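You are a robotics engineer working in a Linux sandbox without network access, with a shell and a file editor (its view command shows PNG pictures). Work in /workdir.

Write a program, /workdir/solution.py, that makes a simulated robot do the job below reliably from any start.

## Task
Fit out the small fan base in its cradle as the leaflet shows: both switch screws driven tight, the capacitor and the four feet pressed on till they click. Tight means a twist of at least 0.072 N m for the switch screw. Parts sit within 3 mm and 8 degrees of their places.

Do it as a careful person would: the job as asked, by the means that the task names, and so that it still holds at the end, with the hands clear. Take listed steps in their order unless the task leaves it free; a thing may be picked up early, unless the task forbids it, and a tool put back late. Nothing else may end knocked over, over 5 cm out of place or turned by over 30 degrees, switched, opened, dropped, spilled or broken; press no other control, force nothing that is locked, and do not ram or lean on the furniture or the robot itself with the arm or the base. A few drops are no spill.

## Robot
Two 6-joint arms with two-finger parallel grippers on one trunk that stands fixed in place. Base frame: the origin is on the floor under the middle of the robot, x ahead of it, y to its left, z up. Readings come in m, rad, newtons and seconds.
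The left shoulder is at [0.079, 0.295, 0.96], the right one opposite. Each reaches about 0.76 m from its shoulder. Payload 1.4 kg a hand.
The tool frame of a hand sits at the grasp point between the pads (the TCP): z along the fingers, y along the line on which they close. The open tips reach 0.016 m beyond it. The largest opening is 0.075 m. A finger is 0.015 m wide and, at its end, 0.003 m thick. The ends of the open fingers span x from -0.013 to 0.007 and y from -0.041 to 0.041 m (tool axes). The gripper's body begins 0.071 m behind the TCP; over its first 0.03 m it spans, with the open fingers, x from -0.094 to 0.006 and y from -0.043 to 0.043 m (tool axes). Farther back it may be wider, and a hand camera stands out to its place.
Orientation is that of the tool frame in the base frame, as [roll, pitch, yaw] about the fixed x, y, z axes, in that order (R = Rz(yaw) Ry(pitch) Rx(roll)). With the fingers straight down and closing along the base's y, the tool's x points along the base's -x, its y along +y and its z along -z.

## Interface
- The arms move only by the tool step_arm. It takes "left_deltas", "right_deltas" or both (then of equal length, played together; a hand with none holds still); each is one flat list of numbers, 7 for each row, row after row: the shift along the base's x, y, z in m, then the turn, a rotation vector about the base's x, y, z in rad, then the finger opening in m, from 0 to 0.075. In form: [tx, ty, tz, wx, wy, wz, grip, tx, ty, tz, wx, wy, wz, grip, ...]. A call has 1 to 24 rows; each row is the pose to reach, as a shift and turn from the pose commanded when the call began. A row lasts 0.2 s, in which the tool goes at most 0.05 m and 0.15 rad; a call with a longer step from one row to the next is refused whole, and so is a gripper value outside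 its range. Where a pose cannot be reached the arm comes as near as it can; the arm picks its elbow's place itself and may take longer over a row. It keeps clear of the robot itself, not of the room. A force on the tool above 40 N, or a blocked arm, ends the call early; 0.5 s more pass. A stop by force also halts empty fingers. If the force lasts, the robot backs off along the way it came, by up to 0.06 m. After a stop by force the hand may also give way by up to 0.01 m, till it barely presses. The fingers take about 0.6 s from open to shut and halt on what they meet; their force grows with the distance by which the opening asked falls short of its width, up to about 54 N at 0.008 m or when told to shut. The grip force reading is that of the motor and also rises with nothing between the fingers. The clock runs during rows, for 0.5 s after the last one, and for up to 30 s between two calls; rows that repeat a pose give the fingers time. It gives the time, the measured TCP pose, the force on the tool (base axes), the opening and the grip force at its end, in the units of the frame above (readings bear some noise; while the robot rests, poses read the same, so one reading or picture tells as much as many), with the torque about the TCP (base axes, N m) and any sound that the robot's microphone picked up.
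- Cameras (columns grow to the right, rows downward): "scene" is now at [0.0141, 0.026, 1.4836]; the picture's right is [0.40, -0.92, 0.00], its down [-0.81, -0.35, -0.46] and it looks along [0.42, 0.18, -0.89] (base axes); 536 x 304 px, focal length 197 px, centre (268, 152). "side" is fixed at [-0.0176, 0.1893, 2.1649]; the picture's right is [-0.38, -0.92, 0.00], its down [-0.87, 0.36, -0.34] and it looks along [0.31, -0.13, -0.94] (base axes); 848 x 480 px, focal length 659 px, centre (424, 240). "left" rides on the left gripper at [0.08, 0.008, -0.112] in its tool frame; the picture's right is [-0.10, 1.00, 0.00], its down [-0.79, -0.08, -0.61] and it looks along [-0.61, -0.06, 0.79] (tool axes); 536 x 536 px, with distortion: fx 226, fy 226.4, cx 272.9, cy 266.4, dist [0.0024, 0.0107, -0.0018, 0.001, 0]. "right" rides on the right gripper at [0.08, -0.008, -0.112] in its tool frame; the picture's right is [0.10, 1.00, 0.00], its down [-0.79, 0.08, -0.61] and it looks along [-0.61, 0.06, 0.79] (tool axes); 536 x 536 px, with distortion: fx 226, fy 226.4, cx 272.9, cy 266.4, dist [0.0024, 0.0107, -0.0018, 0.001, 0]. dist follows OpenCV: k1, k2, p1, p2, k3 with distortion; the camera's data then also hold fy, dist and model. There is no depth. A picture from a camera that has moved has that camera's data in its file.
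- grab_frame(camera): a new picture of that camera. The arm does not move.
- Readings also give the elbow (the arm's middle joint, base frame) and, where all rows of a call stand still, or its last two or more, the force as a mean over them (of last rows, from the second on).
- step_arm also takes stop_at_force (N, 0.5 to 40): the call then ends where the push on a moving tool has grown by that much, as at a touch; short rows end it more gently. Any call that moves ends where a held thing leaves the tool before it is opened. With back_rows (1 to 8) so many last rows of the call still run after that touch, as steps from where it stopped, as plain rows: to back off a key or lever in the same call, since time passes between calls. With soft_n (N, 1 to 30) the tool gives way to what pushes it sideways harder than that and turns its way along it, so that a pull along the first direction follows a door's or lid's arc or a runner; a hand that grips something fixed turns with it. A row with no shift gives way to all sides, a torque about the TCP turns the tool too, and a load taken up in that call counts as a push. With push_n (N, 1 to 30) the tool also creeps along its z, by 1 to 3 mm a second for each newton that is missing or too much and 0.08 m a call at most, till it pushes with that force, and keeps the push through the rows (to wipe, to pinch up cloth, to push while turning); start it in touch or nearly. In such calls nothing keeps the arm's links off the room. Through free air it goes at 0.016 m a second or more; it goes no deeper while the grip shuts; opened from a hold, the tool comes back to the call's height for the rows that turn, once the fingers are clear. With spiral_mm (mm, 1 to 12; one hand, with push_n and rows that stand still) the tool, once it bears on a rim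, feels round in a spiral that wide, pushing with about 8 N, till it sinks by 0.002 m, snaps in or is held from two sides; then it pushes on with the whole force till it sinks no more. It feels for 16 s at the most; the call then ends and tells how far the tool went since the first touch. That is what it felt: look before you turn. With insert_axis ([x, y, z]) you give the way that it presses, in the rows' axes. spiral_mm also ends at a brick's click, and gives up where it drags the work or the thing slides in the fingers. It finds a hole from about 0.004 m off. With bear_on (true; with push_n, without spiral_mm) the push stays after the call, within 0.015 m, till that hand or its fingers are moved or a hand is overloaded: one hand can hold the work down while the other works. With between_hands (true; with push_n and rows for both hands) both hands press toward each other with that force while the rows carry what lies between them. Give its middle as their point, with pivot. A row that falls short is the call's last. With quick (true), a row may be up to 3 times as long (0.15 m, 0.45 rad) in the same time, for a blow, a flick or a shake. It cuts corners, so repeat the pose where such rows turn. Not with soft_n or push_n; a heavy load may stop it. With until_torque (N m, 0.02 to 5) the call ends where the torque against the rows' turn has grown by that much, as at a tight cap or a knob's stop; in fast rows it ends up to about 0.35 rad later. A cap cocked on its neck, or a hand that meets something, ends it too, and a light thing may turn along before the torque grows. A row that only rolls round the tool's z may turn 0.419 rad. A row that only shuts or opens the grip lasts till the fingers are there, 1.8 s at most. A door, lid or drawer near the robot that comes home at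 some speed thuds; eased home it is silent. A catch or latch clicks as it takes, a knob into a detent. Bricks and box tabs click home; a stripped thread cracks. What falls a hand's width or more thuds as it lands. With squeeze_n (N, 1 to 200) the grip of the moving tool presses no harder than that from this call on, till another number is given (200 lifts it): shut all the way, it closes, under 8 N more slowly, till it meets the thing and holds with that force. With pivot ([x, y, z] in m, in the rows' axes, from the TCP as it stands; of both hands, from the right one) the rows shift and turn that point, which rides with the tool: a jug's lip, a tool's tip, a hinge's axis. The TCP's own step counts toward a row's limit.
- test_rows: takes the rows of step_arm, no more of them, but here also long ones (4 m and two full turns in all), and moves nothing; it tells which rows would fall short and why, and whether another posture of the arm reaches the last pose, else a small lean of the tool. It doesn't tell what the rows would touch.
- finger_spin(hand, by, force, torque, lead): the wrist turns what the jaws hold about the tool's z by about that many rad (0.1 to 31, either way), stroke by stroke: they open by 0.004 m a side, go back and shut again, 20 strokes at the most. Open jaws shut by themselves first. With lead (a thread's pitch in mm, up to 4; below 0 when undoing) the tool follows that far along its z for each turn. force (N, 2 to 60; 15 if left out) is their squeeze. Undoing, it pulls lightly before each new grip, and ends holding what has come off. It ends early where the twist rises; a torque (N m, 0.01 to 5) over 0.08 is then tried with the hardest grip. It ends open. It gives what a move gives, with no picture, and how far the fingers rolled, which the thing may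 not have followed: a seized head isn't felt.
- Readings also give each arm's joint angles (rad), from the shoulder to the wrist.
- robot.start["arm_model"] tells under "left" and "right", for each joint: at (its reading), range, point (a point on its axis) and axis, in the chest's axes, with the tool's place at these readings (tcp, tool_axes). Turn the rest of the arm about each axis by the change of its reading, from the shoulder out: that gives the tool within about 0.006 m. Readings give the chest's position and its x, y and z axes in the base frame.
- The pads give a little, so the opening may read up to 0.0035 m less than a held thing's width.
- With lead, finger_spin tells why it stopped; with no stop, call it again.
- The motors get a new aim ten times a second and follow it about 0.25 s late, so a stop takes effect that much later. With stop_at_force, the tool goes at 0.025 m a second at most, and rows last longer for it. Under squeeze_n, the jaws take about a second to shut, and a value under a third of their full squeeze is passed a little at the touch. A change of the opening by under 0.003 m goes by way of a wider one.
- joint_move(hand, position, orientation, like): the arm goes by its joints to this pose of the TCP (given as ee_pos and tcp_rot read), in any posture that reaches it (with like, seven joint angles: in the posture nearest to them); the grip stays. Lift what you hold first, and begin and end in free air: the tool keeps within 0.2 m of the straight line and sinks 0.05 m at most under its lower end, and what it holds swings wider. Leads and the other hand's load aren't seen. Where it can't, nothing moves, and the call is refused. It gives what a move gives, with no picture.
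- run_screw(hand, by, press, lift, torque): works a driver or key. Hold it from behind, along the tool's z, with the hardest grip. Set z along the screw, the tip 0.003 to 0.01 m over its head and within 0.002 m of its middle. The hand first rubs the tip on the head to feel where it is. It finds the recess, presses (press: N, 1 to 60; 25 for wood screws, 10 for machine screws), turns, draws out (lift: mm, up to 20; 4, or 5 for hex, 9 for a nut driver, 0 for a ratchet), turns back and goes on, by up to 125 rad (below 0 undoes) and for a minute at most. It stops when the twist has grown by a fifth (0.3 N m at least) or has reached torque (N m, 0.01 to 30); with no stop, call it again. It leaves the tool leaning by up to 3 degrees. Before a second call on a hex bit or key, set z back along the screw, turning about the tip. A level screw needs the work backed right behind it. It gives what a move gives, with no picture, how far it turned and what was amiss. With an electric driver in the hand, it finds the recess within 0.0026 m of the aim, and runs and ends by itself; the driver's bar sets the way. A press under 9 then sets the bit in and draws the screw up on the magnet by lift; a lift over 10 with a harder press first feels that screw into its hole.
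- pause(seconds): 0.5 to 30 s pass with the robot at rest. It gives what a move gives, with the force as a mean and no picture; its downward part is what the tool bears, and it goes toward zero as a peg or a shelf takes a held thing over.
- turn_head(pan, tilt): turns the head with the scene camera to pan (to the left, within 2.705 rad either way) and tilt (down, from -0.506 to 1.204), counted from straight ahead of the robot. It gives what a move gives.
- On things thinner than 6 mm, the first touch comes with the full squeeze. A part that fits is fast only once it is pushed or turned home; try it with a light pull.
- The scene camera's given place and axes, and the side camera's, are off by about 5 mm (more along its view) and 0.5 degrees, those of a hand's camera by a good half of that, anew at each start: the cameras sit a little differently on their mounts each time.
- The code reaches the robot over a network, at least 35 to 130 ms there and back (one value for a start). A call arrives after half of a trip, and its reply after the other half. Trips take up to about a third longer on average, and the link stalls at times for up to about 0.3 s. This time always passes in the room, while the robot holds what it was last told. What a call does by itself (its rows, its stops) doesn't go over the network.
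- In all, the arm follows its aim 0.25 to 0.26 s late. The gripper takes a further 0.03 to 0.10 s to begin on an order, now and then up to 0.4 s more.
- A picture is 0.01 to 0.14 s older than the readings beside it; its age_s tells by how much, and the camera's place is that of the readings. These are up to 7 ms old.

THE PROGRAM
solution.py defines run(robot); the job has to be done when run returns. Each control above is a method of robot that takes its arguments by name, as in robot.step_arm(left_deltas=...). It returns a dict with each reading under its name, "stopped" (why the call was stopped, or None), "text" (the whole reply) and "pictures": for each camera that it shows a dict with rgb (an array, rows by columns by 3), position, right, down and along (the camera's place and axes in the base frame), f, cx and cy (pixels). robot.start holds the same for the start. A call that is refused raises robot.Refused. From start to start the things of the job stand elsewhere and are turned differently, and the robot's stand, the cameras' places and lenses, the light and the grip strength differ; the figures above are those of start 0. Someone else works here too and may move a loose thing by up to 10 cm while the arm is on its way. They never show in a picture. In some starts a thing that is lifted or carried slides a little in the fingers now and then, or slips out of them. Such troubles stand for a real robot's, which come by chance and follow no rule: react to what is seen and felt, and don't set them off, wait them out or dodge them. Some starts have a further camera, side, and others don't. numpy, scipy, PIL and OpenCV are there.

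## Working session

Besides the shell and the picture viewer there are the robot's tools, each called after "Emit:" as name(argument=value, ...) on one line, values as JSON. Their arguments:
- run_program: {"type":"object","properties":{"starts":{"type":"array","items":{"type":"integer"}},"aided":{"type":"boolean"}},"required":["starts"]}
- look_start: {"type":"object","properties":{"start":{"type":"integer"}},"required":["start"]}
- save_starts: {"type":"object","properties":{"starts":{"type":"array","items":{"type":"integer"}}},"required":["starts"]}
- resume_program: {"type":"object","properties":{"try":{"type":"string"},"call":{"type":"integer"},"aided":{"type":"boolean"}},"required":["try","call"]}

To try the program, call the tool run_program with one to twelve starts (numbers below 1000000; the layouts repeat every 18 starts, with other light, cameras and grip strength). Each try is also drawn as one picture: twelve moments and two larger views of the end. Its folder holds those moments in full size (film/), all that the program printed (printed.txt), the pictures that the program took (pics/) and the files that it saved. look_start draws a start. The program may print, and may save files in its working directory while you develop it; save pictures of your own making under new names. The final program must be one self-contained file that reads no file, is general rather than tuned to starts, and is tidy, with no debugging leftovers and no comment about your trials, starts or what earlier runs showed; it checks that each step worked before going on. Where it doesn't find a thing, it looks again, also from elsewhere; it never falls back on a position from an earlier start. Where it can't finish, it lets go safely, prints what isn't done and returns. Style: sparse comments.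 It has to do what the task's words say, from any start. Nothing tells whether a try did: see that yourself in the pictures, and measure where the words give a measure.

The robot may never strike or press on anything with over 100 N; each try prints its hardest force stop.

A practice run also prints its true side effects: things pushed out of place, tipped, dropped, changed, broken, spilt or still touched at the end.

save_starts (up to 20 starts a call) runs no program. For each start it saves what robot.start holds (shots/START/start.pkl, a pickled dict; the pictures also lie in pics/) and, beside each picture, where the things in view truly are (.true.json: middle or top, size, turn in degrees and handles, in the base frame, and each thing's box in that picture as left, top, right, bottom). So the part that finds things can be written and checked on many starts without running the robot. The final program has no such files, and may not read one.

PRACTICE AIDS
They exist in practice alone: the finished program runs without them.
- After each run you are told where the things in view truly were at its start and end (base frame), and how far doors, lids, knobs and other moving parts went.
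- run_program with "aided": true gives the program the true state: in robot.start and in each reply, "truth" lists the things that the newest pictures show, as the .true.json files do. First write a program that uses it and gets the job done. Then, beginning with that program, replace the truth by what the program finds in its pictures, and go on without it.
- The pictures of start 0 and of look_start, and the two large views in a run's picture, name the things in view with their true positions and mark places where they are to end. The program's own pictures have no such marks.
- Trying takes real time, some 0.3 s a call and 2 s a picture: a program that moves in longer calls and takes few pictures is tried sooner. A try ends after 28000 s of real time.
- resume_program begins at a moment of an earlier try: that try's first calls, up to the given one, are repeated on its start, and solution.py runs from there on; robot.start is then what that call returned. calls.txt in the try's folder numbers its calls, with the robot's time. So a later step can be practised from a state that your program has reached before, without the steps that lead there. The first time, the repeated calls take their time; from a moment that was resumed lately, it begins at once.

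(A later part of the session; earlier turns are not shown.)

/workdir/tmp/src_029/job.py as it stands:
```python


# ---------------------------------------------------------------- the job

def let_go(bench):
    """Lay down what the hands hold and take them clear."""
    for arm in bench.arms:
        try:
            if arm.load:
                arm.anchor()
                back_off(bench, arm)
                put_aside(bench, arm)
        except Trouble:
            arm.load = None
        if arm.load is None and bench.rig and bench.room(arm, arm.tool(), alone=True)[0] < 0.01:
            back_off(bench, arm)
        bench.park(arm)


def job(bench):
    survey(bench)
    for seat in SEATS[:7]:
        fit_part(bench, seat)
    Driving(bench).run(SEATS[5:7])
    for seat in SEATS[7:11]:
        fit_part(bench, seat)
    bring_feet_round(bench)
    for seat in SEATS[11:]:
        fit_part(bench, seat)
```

```bash
cd /workdir; cat src/job.py; cat src/screw.py
```

```text
# ---------------------------------------------------------------- the job

def free_hand(bench, arm, keep=()):
    """Take the hand clear and lay down what it holds."""
    arm.adrift = True
    with contextlib.suppress(Dropped):
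        if bench.rig and bench.room(arm, arm.tool(), alone=True)[0] < 0.01:
            back_off(bench, arm)
        if arm.load and arm.load.name not in keep:
            with contextlib.suppress(Missing):
                lay_down(bench, arm)
    if arm.load and arm.gap < 0.002:
        look_for_dropped(bench, arm)


def persist(bench, step, remedy=None):
    """Do a step of the job. After trouble the hands are freed, the remedy is applied, and the step is begun again."""
    for attempt in range(4):
        try:
            for arm in bench.arms if attempt else []:
                free_hand(bench, arm, keep=['driver'])
            if attempt and remedy:
                remedy()
            return step()
        except Exception as error:
            trouble()
            if attempt == 3 or isinstance(error, TimeoutError):
                raise


def fit_parts(bench, seats):
    for seat in seats:
        persist(bench, lambda: seat.done or fit_part(bench, seat), lambda: gather(bench, [seat]))


def drive_screws(bench, seats):
    def reseat():
        for seat in seats if driving.arm is None else []:
            if seat.done and not seat.fast:
                seat.done = seat.thing.fitted = check_seat(bench, bench.arms[0], seat.thing)
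            if not seat.done:
                fit_part(bench, seat)

    driving = persist(bench, lambda: Driving(bench))
    persist(bench, lambda: driving.run(seats), reseat)


def job(bench):
    keys, switch, screws, inner, outer = SEATS[:4], SEATS[4:5], SEATS[5:7], SEATS[7:11], SEATS[11:]
    survey(bench)
    persist(bench, lambda: gather(bench, keys))
    fit_parts(bench, keys)
    persist(bench, lambda: gather(bench, switch + screws + inner + outer))
    fit_parts(bench, switch + screws)
    drive_screws(bench, screws)
    fit_parts(bench, inner)
    persist(bench, lambda: bring_feet_round(bench))
    fit_parts(bench, outer)


def run(robot):
    bench = Bench(robot)
    ending = [functools.partial(step, arm=arm) for step in (free_hand, Bench.park) for arm in bench.arms]
    for step in [job] + ending:
        try:
            step(bench)
        except Exception as error:
            print('Stopped:', error)
    left = ['fit the ' + seat.name for seat in SEATS if not seat.done]
    left += ['tighten a screw' for seat in SEATS if seat.name == 'screw' and not seat.fast]
    left += ['make the %s click' % seat.name for seat in SEATS if seat.clicks and seat.done and not seat.fast]
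    left += ['put back the driver' for thing in bench.things if thing.name == 'driver' and (thing.T is None or thing.rest)]
    print('Not done: ' + ', '.join(left) if left else 'All parts are fitted.')


# ---------------------------------------------------------------- driving the screws

def driver_grip(lean, height):
    return pose(rot(-EY * math.radians(lean)) @ DOWN, (0, 0, height * MM))


def sweep(bench, arm, G, at, lifts, but=None):
    """The longest run of turns, clockwise, through which the hand can hold the upright driver with its tip at the point."""
    yaws = math.atan2(*(at - arm.root)[1::-1]) + np.radians(np.arange(180, -181, -5))
    ok = np.ones(len(yaws), bool)
    for lift in lifts:
        tools = np.array([flat(*(at + EZ * lift), yaw) @ G for yaw in yaws])
        ok &= arm.reach(tools)[1] > 0.03
        if ok.any():
            ok[ok] = bench.room(arm, tools[ok], hand_balls(23, arm.side), but=but, alone=True) > 0.005
    names = ndimage.label(ok)[0]
    return yaws[names == np.bincount(names[ok]).argmax()] if ok.any() else yaws[:0]


def handle_end(view, T):
    """How far along its axis the driver is from T, by the lower end of its yellow handle; None if that does not show."""
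    eye = apply(inv(T), view.T[:3, 3])
    front, s = unit(eye * (1, 1, 0)), np.arange(-25, 25, 0.25) * MM
    pts = [front * 0.0063 + np.cross(EZ, front) * u + np.outer(0.060 + s, EZ) for u in (-0.0015, 0, 0.0015)]
    c = view.colours(view.project(apply(T, np.vstack(pts)))).reshape(3, -1, 3).mean(0)
    yellow = (c[:, :2].min(1) - c[:, 2]) / (c.max(1) + 20)
    k = np.argmin(np.cumsum(yellow - 0.42))
    if not 16 < k < len(s) - 16 or yellow[k:k + 16].mean() < 0.45:
        return None
    return s[k - 8 + np.argmax(ndimage.gaussian_filter1d(c[:, :2].min(1) - c[:, 2], 2, order=1)[k - 8:k + 9])]


def pushed_over(view, T):
    """The closing pads may tip the driver farther along them, but its tip stays in its hole: the turn that the picture shows."""
    slide, eye = handle_end(view, T), apply(inv(T), view.T[:3, 3])
    if slide is None:
        return np.eye(4)
    lean = np.clip(-slide * math.hypot(*eye[:2]) / (eye[2] - 0.06 - slide) / 0.07, -0.15, 0.15)
    say('  pushed over', slide * 1e3, lean * 1e3)
    return pose(rot(np.cross(EZ, unit(eye * (1, 1, 0))) * lean), EZ * 0.005) @ pose(None, -EZ * 0.005)


class Stand:
    """A hole that the driver can stand in: in its block, or in a post of the base while it changes hands."""

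    def __init__(self, top, depth, play, block=None):
        self.own, self.depth, self.play, self.block, self.lost = np.array(top), depth, play, block, False

    def top(self, bench):
        return apply(self.block.T if self.block else bench.base, self.own)

    def yaws(self, bench, arm, G, driver):
        return sweep(bench, arm, G, self.top(bench), (-self.depth, 0.012), driver)

    def look(self, bench, arm):
        view = bench.look(arm)
        if self.block:
            unhide(view, self.block.T)
            first = self.block.T
            starts = [shifted(first, np.r_[d, 0] * 0.004) for d in ((0, 0), *COMPASS[::4])]
            fit = best_fit(view, TOOL_BLOCK, starts, lying(self.block.kind, first, 0.003, 0.03), first, (5, 4, 3, 2, 1.5, 1.5))
            say('  block', 'share %.2f n %d base %.2f' % (fit.share, fit.count, view.share), (fit.T - first)[:3, 3] * 1e3, pic=(view, TOOL_BLOCK, fit.T))
            self.lost = fit.count > 40 and fit.share < 0.35
            if fit.share > 0.45:
                self.block.T = fit.T
            view.hiders.append((TOOL_BLOCK, self.block.T, 0))
        return view


def middle(yaws):
    return yaws[len(yaws) // 2]


class Driving:
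    """Turns the screws by swinging the hand round the upright driver, a quarter turn at a time.
    low: how much too low the tip is reckoned in this grip. down: how far each screw has gone."""
    GRIPS = [(lean, height) for lean in (20, 30, 40, 48, 56, 63, 70) for height in (82, 100)]
    ASIDES = [(0, 0), (0, 0), (2.5, 0), (-2.5, 0), (0, 2), (0, -2), (5, 0), (-5, 0), (2.5, 2), (-2.5, -2), (2.5, -2), (-2.5, 2)]
    STROKE, PIECES, HEAD, RECESS, TRAVEL = math.radians(112), 5, 0.016, 0.0028, 0.0047

    def __init__(self, bench):
        self.bench, self.low, self.down = bench, 0.0, dict.fromkeys(SEATS, 0.0)
        self.driver, block = (next(t for t in bench.things if t.name == name) for name in ('driver', 'tool block'))
        if self.driver.T is None:
            recover(bench, self.driver, None)
        if block.T is None:
            recover(bench, block, self.driver.at)
        self.block, self.posts = Stand((0, 0, 0.046), 0.04, 0.001, block), [Stand(np.r_[at, POST] * MM, 0.014, 0.0007) for at in POSTS[2:]]
        self.stand, self.home, self.near = self.block, yaw_of(self.driver.T), self.driver.at

    @property
    def arm(self):
        return next((arm for arm in self.bench.arms if arm.load is self.driver), None)

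    def facing(self):
        """The held driver's pose in the tool frame, turned about its axis so that x points away from the hand."""
        x = self.driver.held[2, :3]
        return self.driver.held @ flat(0, 0, 0, math.atan2(x[1], x[0]))

    def tip(self):
        return (self.arm.tool() @ self.driver.held)[:3, 3]

    def tool(self, tip, yaw):
        return flat(*tip, yaw) @ inv(self.facing())

    def see(self, stand=None):
        view = stand.look(self.bench, self.arm) if stand else self.bench.look(self.arm)
        slide = handle_end(view, view.load)
        if slide is not None:
            self.driver.held = self.driver.held @ pose(None, EZ * slide)
        if slide is None or abs(slide) > 0.001: say('  slide', slide)
        self.view = view
        return view

    def swing(self, point):
        """Turn the driver about its handle, as it does in the pads, so that its tip lies on the upright line through the point."""
        d = apply(inv(self.arm.tool() @ self.driver.held), np.r_[point[:2], self.tip()[2]]) / 0.11
        self.driver.held = self.driver.held @ pose(None, EZ * 0.11) @ pose(rot((d[1], -d[0], 0))) @ pose(None, -EZ * 0.11)

    def sight(self, view, stand, wide):
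        """Find how the driver leans in its stand."""
        driver, top = self.driver, stand.top(self.bench)
        unhide(view, driver.T)
        hinge = pose(None, EZ * (top[2] - driver.T[2, 3]))
        prior = pose(driver.T[:3, :3], top) @ inv(hinge)
        A = adjoint(inv(hinge))
        stiff = A.T @ np.diag(1 / np.square([stand.play, stand.play, 0.001] + [0.1 if wide else 0.015] * 2 + [1e-3])) @ A
        leans = [(0, 0)] + ([d * r for r, n in ((0.06, 3), (0.12, 2), (0.18, 1)) for d in COMPASS[::n]] if wide else list(COMPASS[::4] * 0.03))
        fit = best_fit(view, DRIVER, [prior @ hinge @ pose(rot((*d, 0))) @ inv(hinge) for d in leans], stiff, prior, (6, 4, 3, 2, 1.5, 1.5))
        say('  sight', 'share %.2f n %d' % (fit.share, fit.count), 'lean', fit.T[:2, 2] * 1e3, 'tip z %.1f' % (fit.T[2, 3] * 1e3), tru('screwdriver'), pic=(view, DRIVER, fit.T))
        if fit.share < 0.5 and not wide:
            return self.sight(view, stand, True)
        if fit.share > 0.35:
            driver.T = fit.T
        return fit.share > 0.35

    def find(self):
        """Look for the driver and its block anew."""
        bench, driver, block = self.bench, self.driver, self.block.block
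        near, driver.T, block.T, last = self.near, None, None, block.T
        found = {s.name: s for s in search(bench, {'driver': 1, 'tool block': 1}, [], near)}
        block.T = found['tool block'].T if 'tool block' in found else last
        if 'driver' not in found:
            raise Missing('the driver is not to be found')
        driver.T, driver.rest = found['driver'].T, found['driver'].rest
        self.stand = None if driver.rest else min([self.block] + self.posts, key=lambda s: math.dist(s.top(bench), driver.at))

    def pick_up(self):
        """Take the driver from where it has fallen, so that it can be stood up again."""
        bench, driver, moves = self.bench, self.driver, []
        for arm, G, own in self.grips():
            cost, tools = grip_costs(bench, arm, driver, driver.T, 0.009, (G[None], np.array([0.0234])))
            if np.isfinite(cost[0]) and any(len(stand.yaws(bench, arm, G, driver)) for stand in self.posts):
                moves.append(Move(cost[0] + own, arm, G, 0.0234, tools[0]))
        if not moves:
            raise Trouble('the driver is out of reach')
        move = min(moves, key=lambda move: move.cost)
        bench.park(move.arm.partner)
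        if not take(bench, move, driver):
            raise Mishap('the driver is not gripped')
        self.low = 0.0

    def take(self, arm, G, yaw):
        bench, driver, stand = self.bench, self.driver, self.stand
        bench.park(arm.partner)

        def at(back):
            """The closing pads set it upright between them; along them the hand goes by how it leans."""
            top, turn = stand.top(bench), flat(0, 0, 0, yaw)
            lean = pose(rot(EY * math.asin(driver.T[:3, 2] @ turn[:3, 0])))
            return pose(None, top) @ turn @ lean @ pose(None, EZ * (driver.T[2, 3] - top[2])) @ G @ pose(None, -EZ * back)

        def watched(back):
            self.sight(stand.look(bench, arm), stand, False)
            return at(back)

        arm.grip = OPEN
        for spin in (None, 1.0, -1.0):
            show = stand.top(bench) + np.outer(np.arange(0.01, 0.1, 0.01), EZ)
            if bench.face(arm, show[4], 0.22, spin=spin, slant=0.8) and self.sight(stand.look(bench, arm), stand, True):
                break
        else:
            raise Mishap('the driver is not in its stand')
        bench.go(arm, arm.solve(at(0.05))[0])
        arm.follow([arm.solve(watched(0.025))[0], arm.solve(at(0))[0]], pace=0.4)
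        off = arm.settle(lambda: watched(0), leeway(flat(0, 0, 0, yaw)[:3, :3], (2, 1.3, 2), (20, 25, 50)), tries=6)
        arm.fingers(0)
        say('take driver', arm.name, 'off %.1f gap %.1f' % (off, arm.gap * 1e3), tru('screwdriver'))
        if not 0.017 < arm.gap < 0.026:
            arm.fingers(OPEN)
            back_off(bench, arm, driver, 0.06)
            raise Mishap('the driver is not gripped')
        view = stand.look(bench, arm)
        depth, start = stand.top(bench)[2] - driver.T[2, 3], arm.tool()
        slip = untwist(inv(at(0)) @ start)
        driver.held = inv(G @ twist(slip * (1, 0, 1, 0, 1, 0))) @ flat(0, 0, 0, yaw_of(driver.T) - yaw)
        if abs(depth - stand.depth) < 0.005:
            driver.held, depth = driver.held @ pose(None, EZ * (depth - stand.depth)), stand.depth
        if stand is not self.block:
            driver.held = driver.held @ pushed_over(view, start @ driver.held)
        driver.T, driver.width, arm.load, self.stand, self.low = None, 0.0234, driver, None, 0.0
        axis = (start @ driver.held)[:3, 2]
        arm.follow([arm.solve(shifted(start, axis * s))[0] for s in np.linspace(0, depth + 0.015, 6)[1:]], pace=0.3)
        view = self.see()
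        for _ in range(3):
            short = (stand.top(bench) - self.tip())[2] + 0.005
            if short > 0:
                arm.follow([bench.raised(arm, arm.q, short + 0.01)], pace=0.3)
                view = self.see()
        unhide(view, view.load)
        T = view.tool @ self.facing()
        fit = fit_edges(DRIVER, T, [view], [3e-4, 0.002, 3e-4, 0.02, 0.002, 0.001], (5, 4, 3, 2, 1.5, 1.5))
        say('  in hand', 'share %.2f' % fit.share, untwist(inv(T) @ fit.T) * 1e3, 'grip', untwist(G @ self.facing()) * 1e3, tru('screwdriver'), pic=(view, DRIVER, fit.T))
        if fit.share > 0.4:
            driver.held = inv(view.tool) @ fit.T @ inv(self.facing()) @ driver.held

    def hover(self, point, yaw, stand=None):
        arm, tool = self.arm, self.tool(point, yaw)
        self.bench.go(arm, self.bench.raised(arm, arm.solve(tool)[0], 0.03))
        self.see(stand)
        arm.follow([arm.solve(self.tool(point + EZ * 0.008, yaw))[0]], pace=0.3)

    def point(self, where, yaw, fine, stand=None):
        def watched():
            self.see(stand)
            return self.tool(where(), yaw)

        n = len(self.arm.dbg)
        off = aim(self.arm, watched, self.driver.held[:3, 3], 0.005, fine, 30, 70, 6)
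        say(' point %.1f n %d q2 %.2f' % (off, len(self.arm.dbg) - n, self.arm.q[2]), (self.tip() - where()) * 1e3)
        return off

    def put(self, stand, yaw):
        bench, arm, driver = self.bench, self.arm, self.driver
        self.hover(stand.top(bench), yaw, stand)

        def depth():
            self.see(stand)
            say('  depth', (self.tip() - stand.top(bench)) * 1e3, tru('screwdriver'))
            return (stand.top(bench) - self.tip())[2]

        for aside in ((0, 0), (3, 0), (-3, 0), (0, 2.5), (0, -2.5), (5.5, 0), (-5.5, 0), (8, 0), (-8, 0)):
            aside = apply(flat(0, 0, 0, yaw), (*aside, 0)) * MM
            for _ in range(3):
                if self.point(lambda: stand.top(bench) + aside, yaw, 1.0, stand) < 2:
                    break
                arm.follow([arm.solve(self.tool(stand.top(bench) + EZ * z, yaw))[0] for z in (0.02, 0.008)], pace=0.3)
            arm.dip((self.tip() - stand.top(bench))[2] + 0.007)
            arm.shake([arm.q, arm.solve(self.tool(stand.top(bench) + aside - EZ * 0.009, yaw))[0]], [0.9] * 4, -EZ * 2, driver.held[:3, 3])
            if 0.005 < depth() < 0.04 and not stand.lost:
                break
            arm.follow([arm.solve(self.tool(stand.top(bench) + EZ * 0.008, yaw))[0]], pace=0.3)
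        else:
            raise Trouble('the driver does not go into its stand')
        self.swing(stand.top(bench))
        deep = (stand.top(bench) - self.tip())[2]
        while deep < 0.04:
            path = [arm.solve(self.tool(stand.top(bench) - EZ * (deep + s), yaw))[0] for s in (0.006, 0.012)]
            arm.shake([arm.q] + path, [0.8] * 4, -EZ * 1.5, driver.held[:3, 3])
            before, deep = deep, depth()
            if deep < before + 0.003:
                break
        arm.shake([arm.q], [0.6] * 2)
        T, tool = arm.tool() @ driver.held, arm.tool()
        driver.T, driver.held, arm.load, self.stand = flat(*(stand.top(bench) - EZ * stand.depth), yaw_of(T)), None, None, stand
        arm.fingers(OPEN)
        arm.follow([arm.solve(tool @ pose(None, -EZ * s))[0] for s in (0.02, 0.04, 0.06)], pace=0.4)
        say('stood', 'deep %.1f' % (deep * 1e3), 'yaw off home %.0f' % math.degrees(wrap(yaw_of(T) - self.home)), tru('screwdriver'))

    def turns(self, arm, G, seat):
        return sweep(self.bench, arm, G, apply(self.bench.base @ seat.T, EZ * self.HEAD), (-0.007, 0.007), self.driver)

    def ready(self, arm, G, seat, creep=0.0):
        """How much more than a stroke the hand can swing at the screw, also after the driver has crept in the pads."""
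        leans = [G @ pose(rot(EY * a)) for a in {0, creep}]
        return min(np.ptp(yaws) if len(yaws) else 0 for yaws in (self.turns(arm, H, seat) for H in leans)) - self.STROKE

    def grips(self):
        return [(arm, driver_grip(lean, height), abs(lean - 45) / 30 + abs(height - 100) / 30) for arm in self.bench.arms for lean, height in self.GRIPS]

    def fetch(self, seats):
        """Get the driver into a hand that can turn the first of the screws, by way of a post if need be."""
        bench, driver = self.bench, self.driver
        for arm in bench.arms:
            arm.fix = np.eye(4)
        if self.arm is None and self.stand is None:
            self.pick_up()
        options = []
        for arm, G, cost in self.grips():
            spare = [self.ready(arm, G, seat, -0.1) for seat in seats]
            if spare[0] > 0:
                options.append((cost + sum(3 * (s <= 0) - min(max(s, 0), 0.5) for s in spare), arm, G))
        if self.stand is self.block:
            direct = [(cost, arm, G, self.block.yaws(bench, arm, G, driver)) for cost, arm, G in options]
            direct = [option for option in direct if len(option[3]) > 2]
            if direct:
                _, arm, G, yaws = min(direct, key=lambda o: o[0])
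                say('direct', arm.name, np.degrees(math.acos(-G[2, 2])), G[2, 3], np.degrees(yaws[[0, -1]]))
                return self.take(arm, G, middle(yaws))
            first = [(cost - 0.05 * min(12, len(yaws), max(len(p.yaws(bench, arm, G, driver)) for p in self.posts)) * 5, arm, G, yaws)
                     for arm, G, cost in self.grips() for yaws in [self.block.yaws(bench, arm, G, driver)] if len(yaws)]
            if not first:
                raise Trouble('the driver is out of reach')
            _, arm, G, yaws = min(first, key=lambda o: o[0])
            say('first', arm.name, np.degrees(math.acos(-G[2, 2])), G[2, 3], np.degrees(yaws[[0, -1]]))
            self.take(arm, G, middle(yaws))
        ways = []
        for post in self.posts if self.arm else [self.stand]:
            puts = post.yaws(bench, self.arm, inv(self.facing()), driver) if self.arm else np.zeros(9)
            for cost, arm, G in sorted(options, key=lambda o: o[0])[:6] if len(puts) else []:
                yaws = post.yaws(bench, arm, G, driver)
                if len(yaws):
                    ways.append((cost + 5 / len(puts) + 5 / len(yaws), post, middle(puts), arm, G, middle(yaws)))
        if not ways:
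            raise Trouble('no hand can turn the screw')
        _, post, put, arm, G, yaw = min(ways, key=lambda w: w[0])
        say('relay', post.own * 1e3, arm.name, np.degrees(math.acos(-G[2, 2])), G[2, 3])
        if self.arm:
            self.put(post, put)
        self.take(arm, G, yaw)

    def get_hold(self):
        if self.stand is None:
            return self.pick_up()
        options = [(cost + 5 / len(yaws), arm, G, middle(yaws)) for arm, G, cost in self.grips()
                   for yaws in [self.stand.yaws(self.bench, arm, G, self.driver)] if len(yaws)]
        if not options:
            raise Trouble('the driver is out of reach')
        self.take(*min(options, key=lambda o: o[0])[1:])

    def put_back(self):
        """Stand the driver in its block, turned as it was found."""
        bench, driver = self.bench, self.driver

        def edge(yaws):
            return 1 / np.minimum(np.arange(len(yaws)) + 1, len(yaws) - np.arange(len(yaws))) ** 2

        if self.arm is None:
            self.get_hold()
        block = self.block.block
        if bench.face(self.arm, block.at, 0.24, show=block.skin) and self.block.look(bench, self.arm) and self.block.lost:
            recover(bench, block, block.at)
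        for last in (False, True):
            arm, G = self.arm, inv(self.facing())
            arm.fix = np.eye(4)
            ahead = yaw_of(G @ driver.held) - self.home
            yaws = self.block.yaws(bench, arm, G, driver)
            cost = (wrap(yaws + ahead) / 0.15) ** 2 + edge(yaws)
            if len(yaws) and (last or cost.min() < 3):
                return self.put(self.block, yaws[cost.argmin()])
            ways = []
            for other, H, own in self.grips():
                c = self.block.yaws(bench, other, H, driver)
                for post in self.posts if len(c) else []:
                    a, b = post.yaws(bench, arm, G, driver), post.yaws(bench, other, H, driver)
                    if len(a) and len(b):
                        (A, B, C), (ea, eb, ec) = np.ix_(a, b, c), np.ix_(edge(a), edge(b), edge(c))
                        cost = (wrap(A + ahead - B + C) / 0.15) ** 2 + 3 * (ea + eb + ec)
                        i, j, _ = np.unravel_index(cost.argmin(), cost.shape)
                        ways.append((cost.min() + own, post, a[i], other, H, b[j]))
            if last or not ways:
                break
            _, post, put, other, H, yaw = min(ways, key=lambda w: w[0])
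            say('relay back', post.own * 1e3, other.name, np.degrees(math.acos(-H[2, 2])), H[2, 3])
            self.put(post, put)
            self.take(other, H, yaw)
        raise Trouble('the driver cannot be put back')

    def twist(self):
        return self.arm.reply[self.arm.name + '_ft_torque'][2]

    def draw_out(self, top, wound):
        """A bit that is still wound up in a tight screw would lift the base with it, so it is turned back first."""
        arm = self.arm
        for _ in range(4):
            for _ in range(4):
                if abs(wound) > 0.05:
                    arm.shake([arm.q, arm.solve(self.tool(self.tip(), yaw_of(arm.tool() @ self.facing()) + 0.35 * wound))[0]], [0.8] * 4)
                    say(' unwound %.2f to %.2f' % (wound, self.twist()))
                    wound = self.twist()
            low, tool, deep = arm.q, arm.tool(), top - self.tip()[2]
            path = [arm.solve(shifted(tool, EZ * z))[0] for z in (0.002, deep + 0.008)]
            if not wound:
                arm.follow(path, pace=0.5)
                return
            arm.shake([low] + path, [0.9] * 6)
            self.see()
            say(' drawn', (self.tip()[2] - top) * 1e3, (arm.tool() - tool)[:3, 3] * 1e3, arm.fix[:3, 3] * 1e3, self.twist(), tru('fan base'))
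            if self.tip()[2] > top:
                return
            arm.shake([arm.q, low], [0.9] * 4)
            self.see()
            wound = math.copysign(max(0.08, abs(self.twist())), self.twist())

    def tighten(self, seat, seats):
        """The tip's height tells whether it is in the recess and whether the screw goes down; the twist tells when it is tight."""
        bench, driver = self.bench, self.driver
        head = apply(bench.base @ seat.T, EZ * self.HEAD)
        top, misses, tights, levels, twists, end = head - EZ * (self.low + self.down[seat]), 0, 0, [], [], None
        for stroke in range(70):
            bench.mind_time()
            if self.arm is None or misses == len(self.ASIDES) and end is not None or self.ready(self.arm, inv(self.facing()), seat) < -0.1:
                self.fetch(seats)
                top, levels, twists, end = head - EZ * np.clip(self.down[seat], 0, self.TRAVEL), [], [], None
            arm = self.arm
            yaws = self.turns(arm, inv(self.facing()), seat)
            span = min(self.STROKE, np.ptp(yaws))
            if end is None:
                end = middle(yaws) - span / 2
                self.hover(top, end + span)
            end = np.clip(end, yaws[-1], yaws[0] - span)
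            now = end + wrap(yaw_of(arm.tool() @ self.facing()) - end - span / 2) + span / 2
            arm.follow([arm.solve(self.tool(top + EZ * 0.008, yaw))[0] for yaw in np.linspace(now, end + span, 8)[1:]])
            aside = np.array(self.ASIDES[misses % len(self.ASIDES)]) * MM

            def place(yaw, z):
                return apply(flat(head[0], head[1], z, yaw), (*aside, 0))

            if self.point(lambda: place(end + span, top[2]), end + span, 0.9) > 3:
                top = top + EZ * np.clip(self.tip()[2] - top[2] - 0.007, 0, 0.002)
                continue
            arm.dip(self.tip()[2] - top[2] + 0.006)
            self.see()
            level, felt, tight = self.tip()[2], [], False
            say(' dip', stroke, (self.tip() - top) * 1e3, 'aside', aside * 1e3)
            for piece in range(self.PIECES * (level > top[2] - 0.0072)):
                path = end + span * (1 - (piece + np.array([0.5, 1])) / self.PIECES)
                arm.follow([arm.solve(self.tool(place(yaw, level), yaw))[0] for yaw in path], force=-EZ * (5 if stroke < 15 else 7), at=driver.held[:3, 3])
                felt.append(self.twist())
                wound = felt[-1] - (np.median(twists, 0)[piece] if len(twists) > 2 else 0.15)
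                tight = wound > 0.17
                if tight:
                    break
            self.see()
            sunk = top[2] - self.tip()[2]
            say(' end', stroke, (arm.tool() @ self.facing())[:3, :3].T @ (self.tip() - head) * 1e3, 'sunk %.1f' % (sunk * 1e3), 'felt', felt, 'lean %.0f' % math.degrees(math.acos(-driver.held[2, 2])),
                [(c[0][2], c[1]) for c in tru('screw', head)], pic=(self.view, SCREW, shifted(bench.base @ seat.T, top - head)) if stroke % 6 == 0 else None)
            engaged = felt and (0.0015 if levels else -0.002) < sunk < 0.0075 and np.linalg.norm((self.tip() - head)[:2]) < 0.008
            if engaged:
                levels.append(self.tip()[2])
                twists += [felt] * (not tight)
                top = np.r_[head[:2], np.clip(top[2] - (sunk - self.RECESS) * 0.6, head[2] - 0.012, head[2] + 0.003)]
                self.down[seat] = (head - top)[2] - self.low
            stalled = len(levels) > 7 and np.mean(levels[-8:-5]) - np.mean(levels[-3:]) < 0.0003
            if engaged and not (stalled and aside.any()):
                self.swing(head)
            misses = misses + 1 if stalled or not engaged else 0
            tights = tights + 1 if tight and engaged else 0
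            self.draw_out(top[2], wound if felt and wound > 0.08 else 0)
            if tights > (1 if self.down[seat] > 0.003 else 2):
                say('TIGHT', stroke, 'down %.1f' % ((head - top)[2] * 1e3))
                seat.fast, self.low = True, np.clip((head - top)[2] - self.TRAVEL, -0.002, 0.005)
                return
            if misses > 1.7 * len(self.ASIDES):
                break
        raise Trouble('a switch screw is not tight')

    def persist(self, step, *args):
        """Do the step; if the driver gets lost on the way, find it and begin again."""
        for left in (3, 2, 1, 0):
            try:
                return step(*args)
            except (Mishap, Dropped) as trouble:
                say('MISHAP', trouble)
                if self.arm:
                    arm = self.arm
                    self.near, self.stand, self.driver.held, arm.load = arm.tool()[:3, 3], None, None, None
                    back_off(self.bench, arm)
                elif self.driver.T is not None:
                    self.near = self.driver.at
                if not left:
                    raise
                if left < 3 or self.stand is None:
                    self.find()

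    def run(self, seats):
        seats = [seat for seat in seats if not seat.fast]
        if self.arm is None and self.stand is None:
            self.find()
        try:
            for k, seat in enumerate(seats):
                self.persist(self.tighten, seat, seats[k:])
        finally:
            if self.stand is not self.block and (self.arm or self.driver.T is not None):
                self.persist(self.put_back)
```

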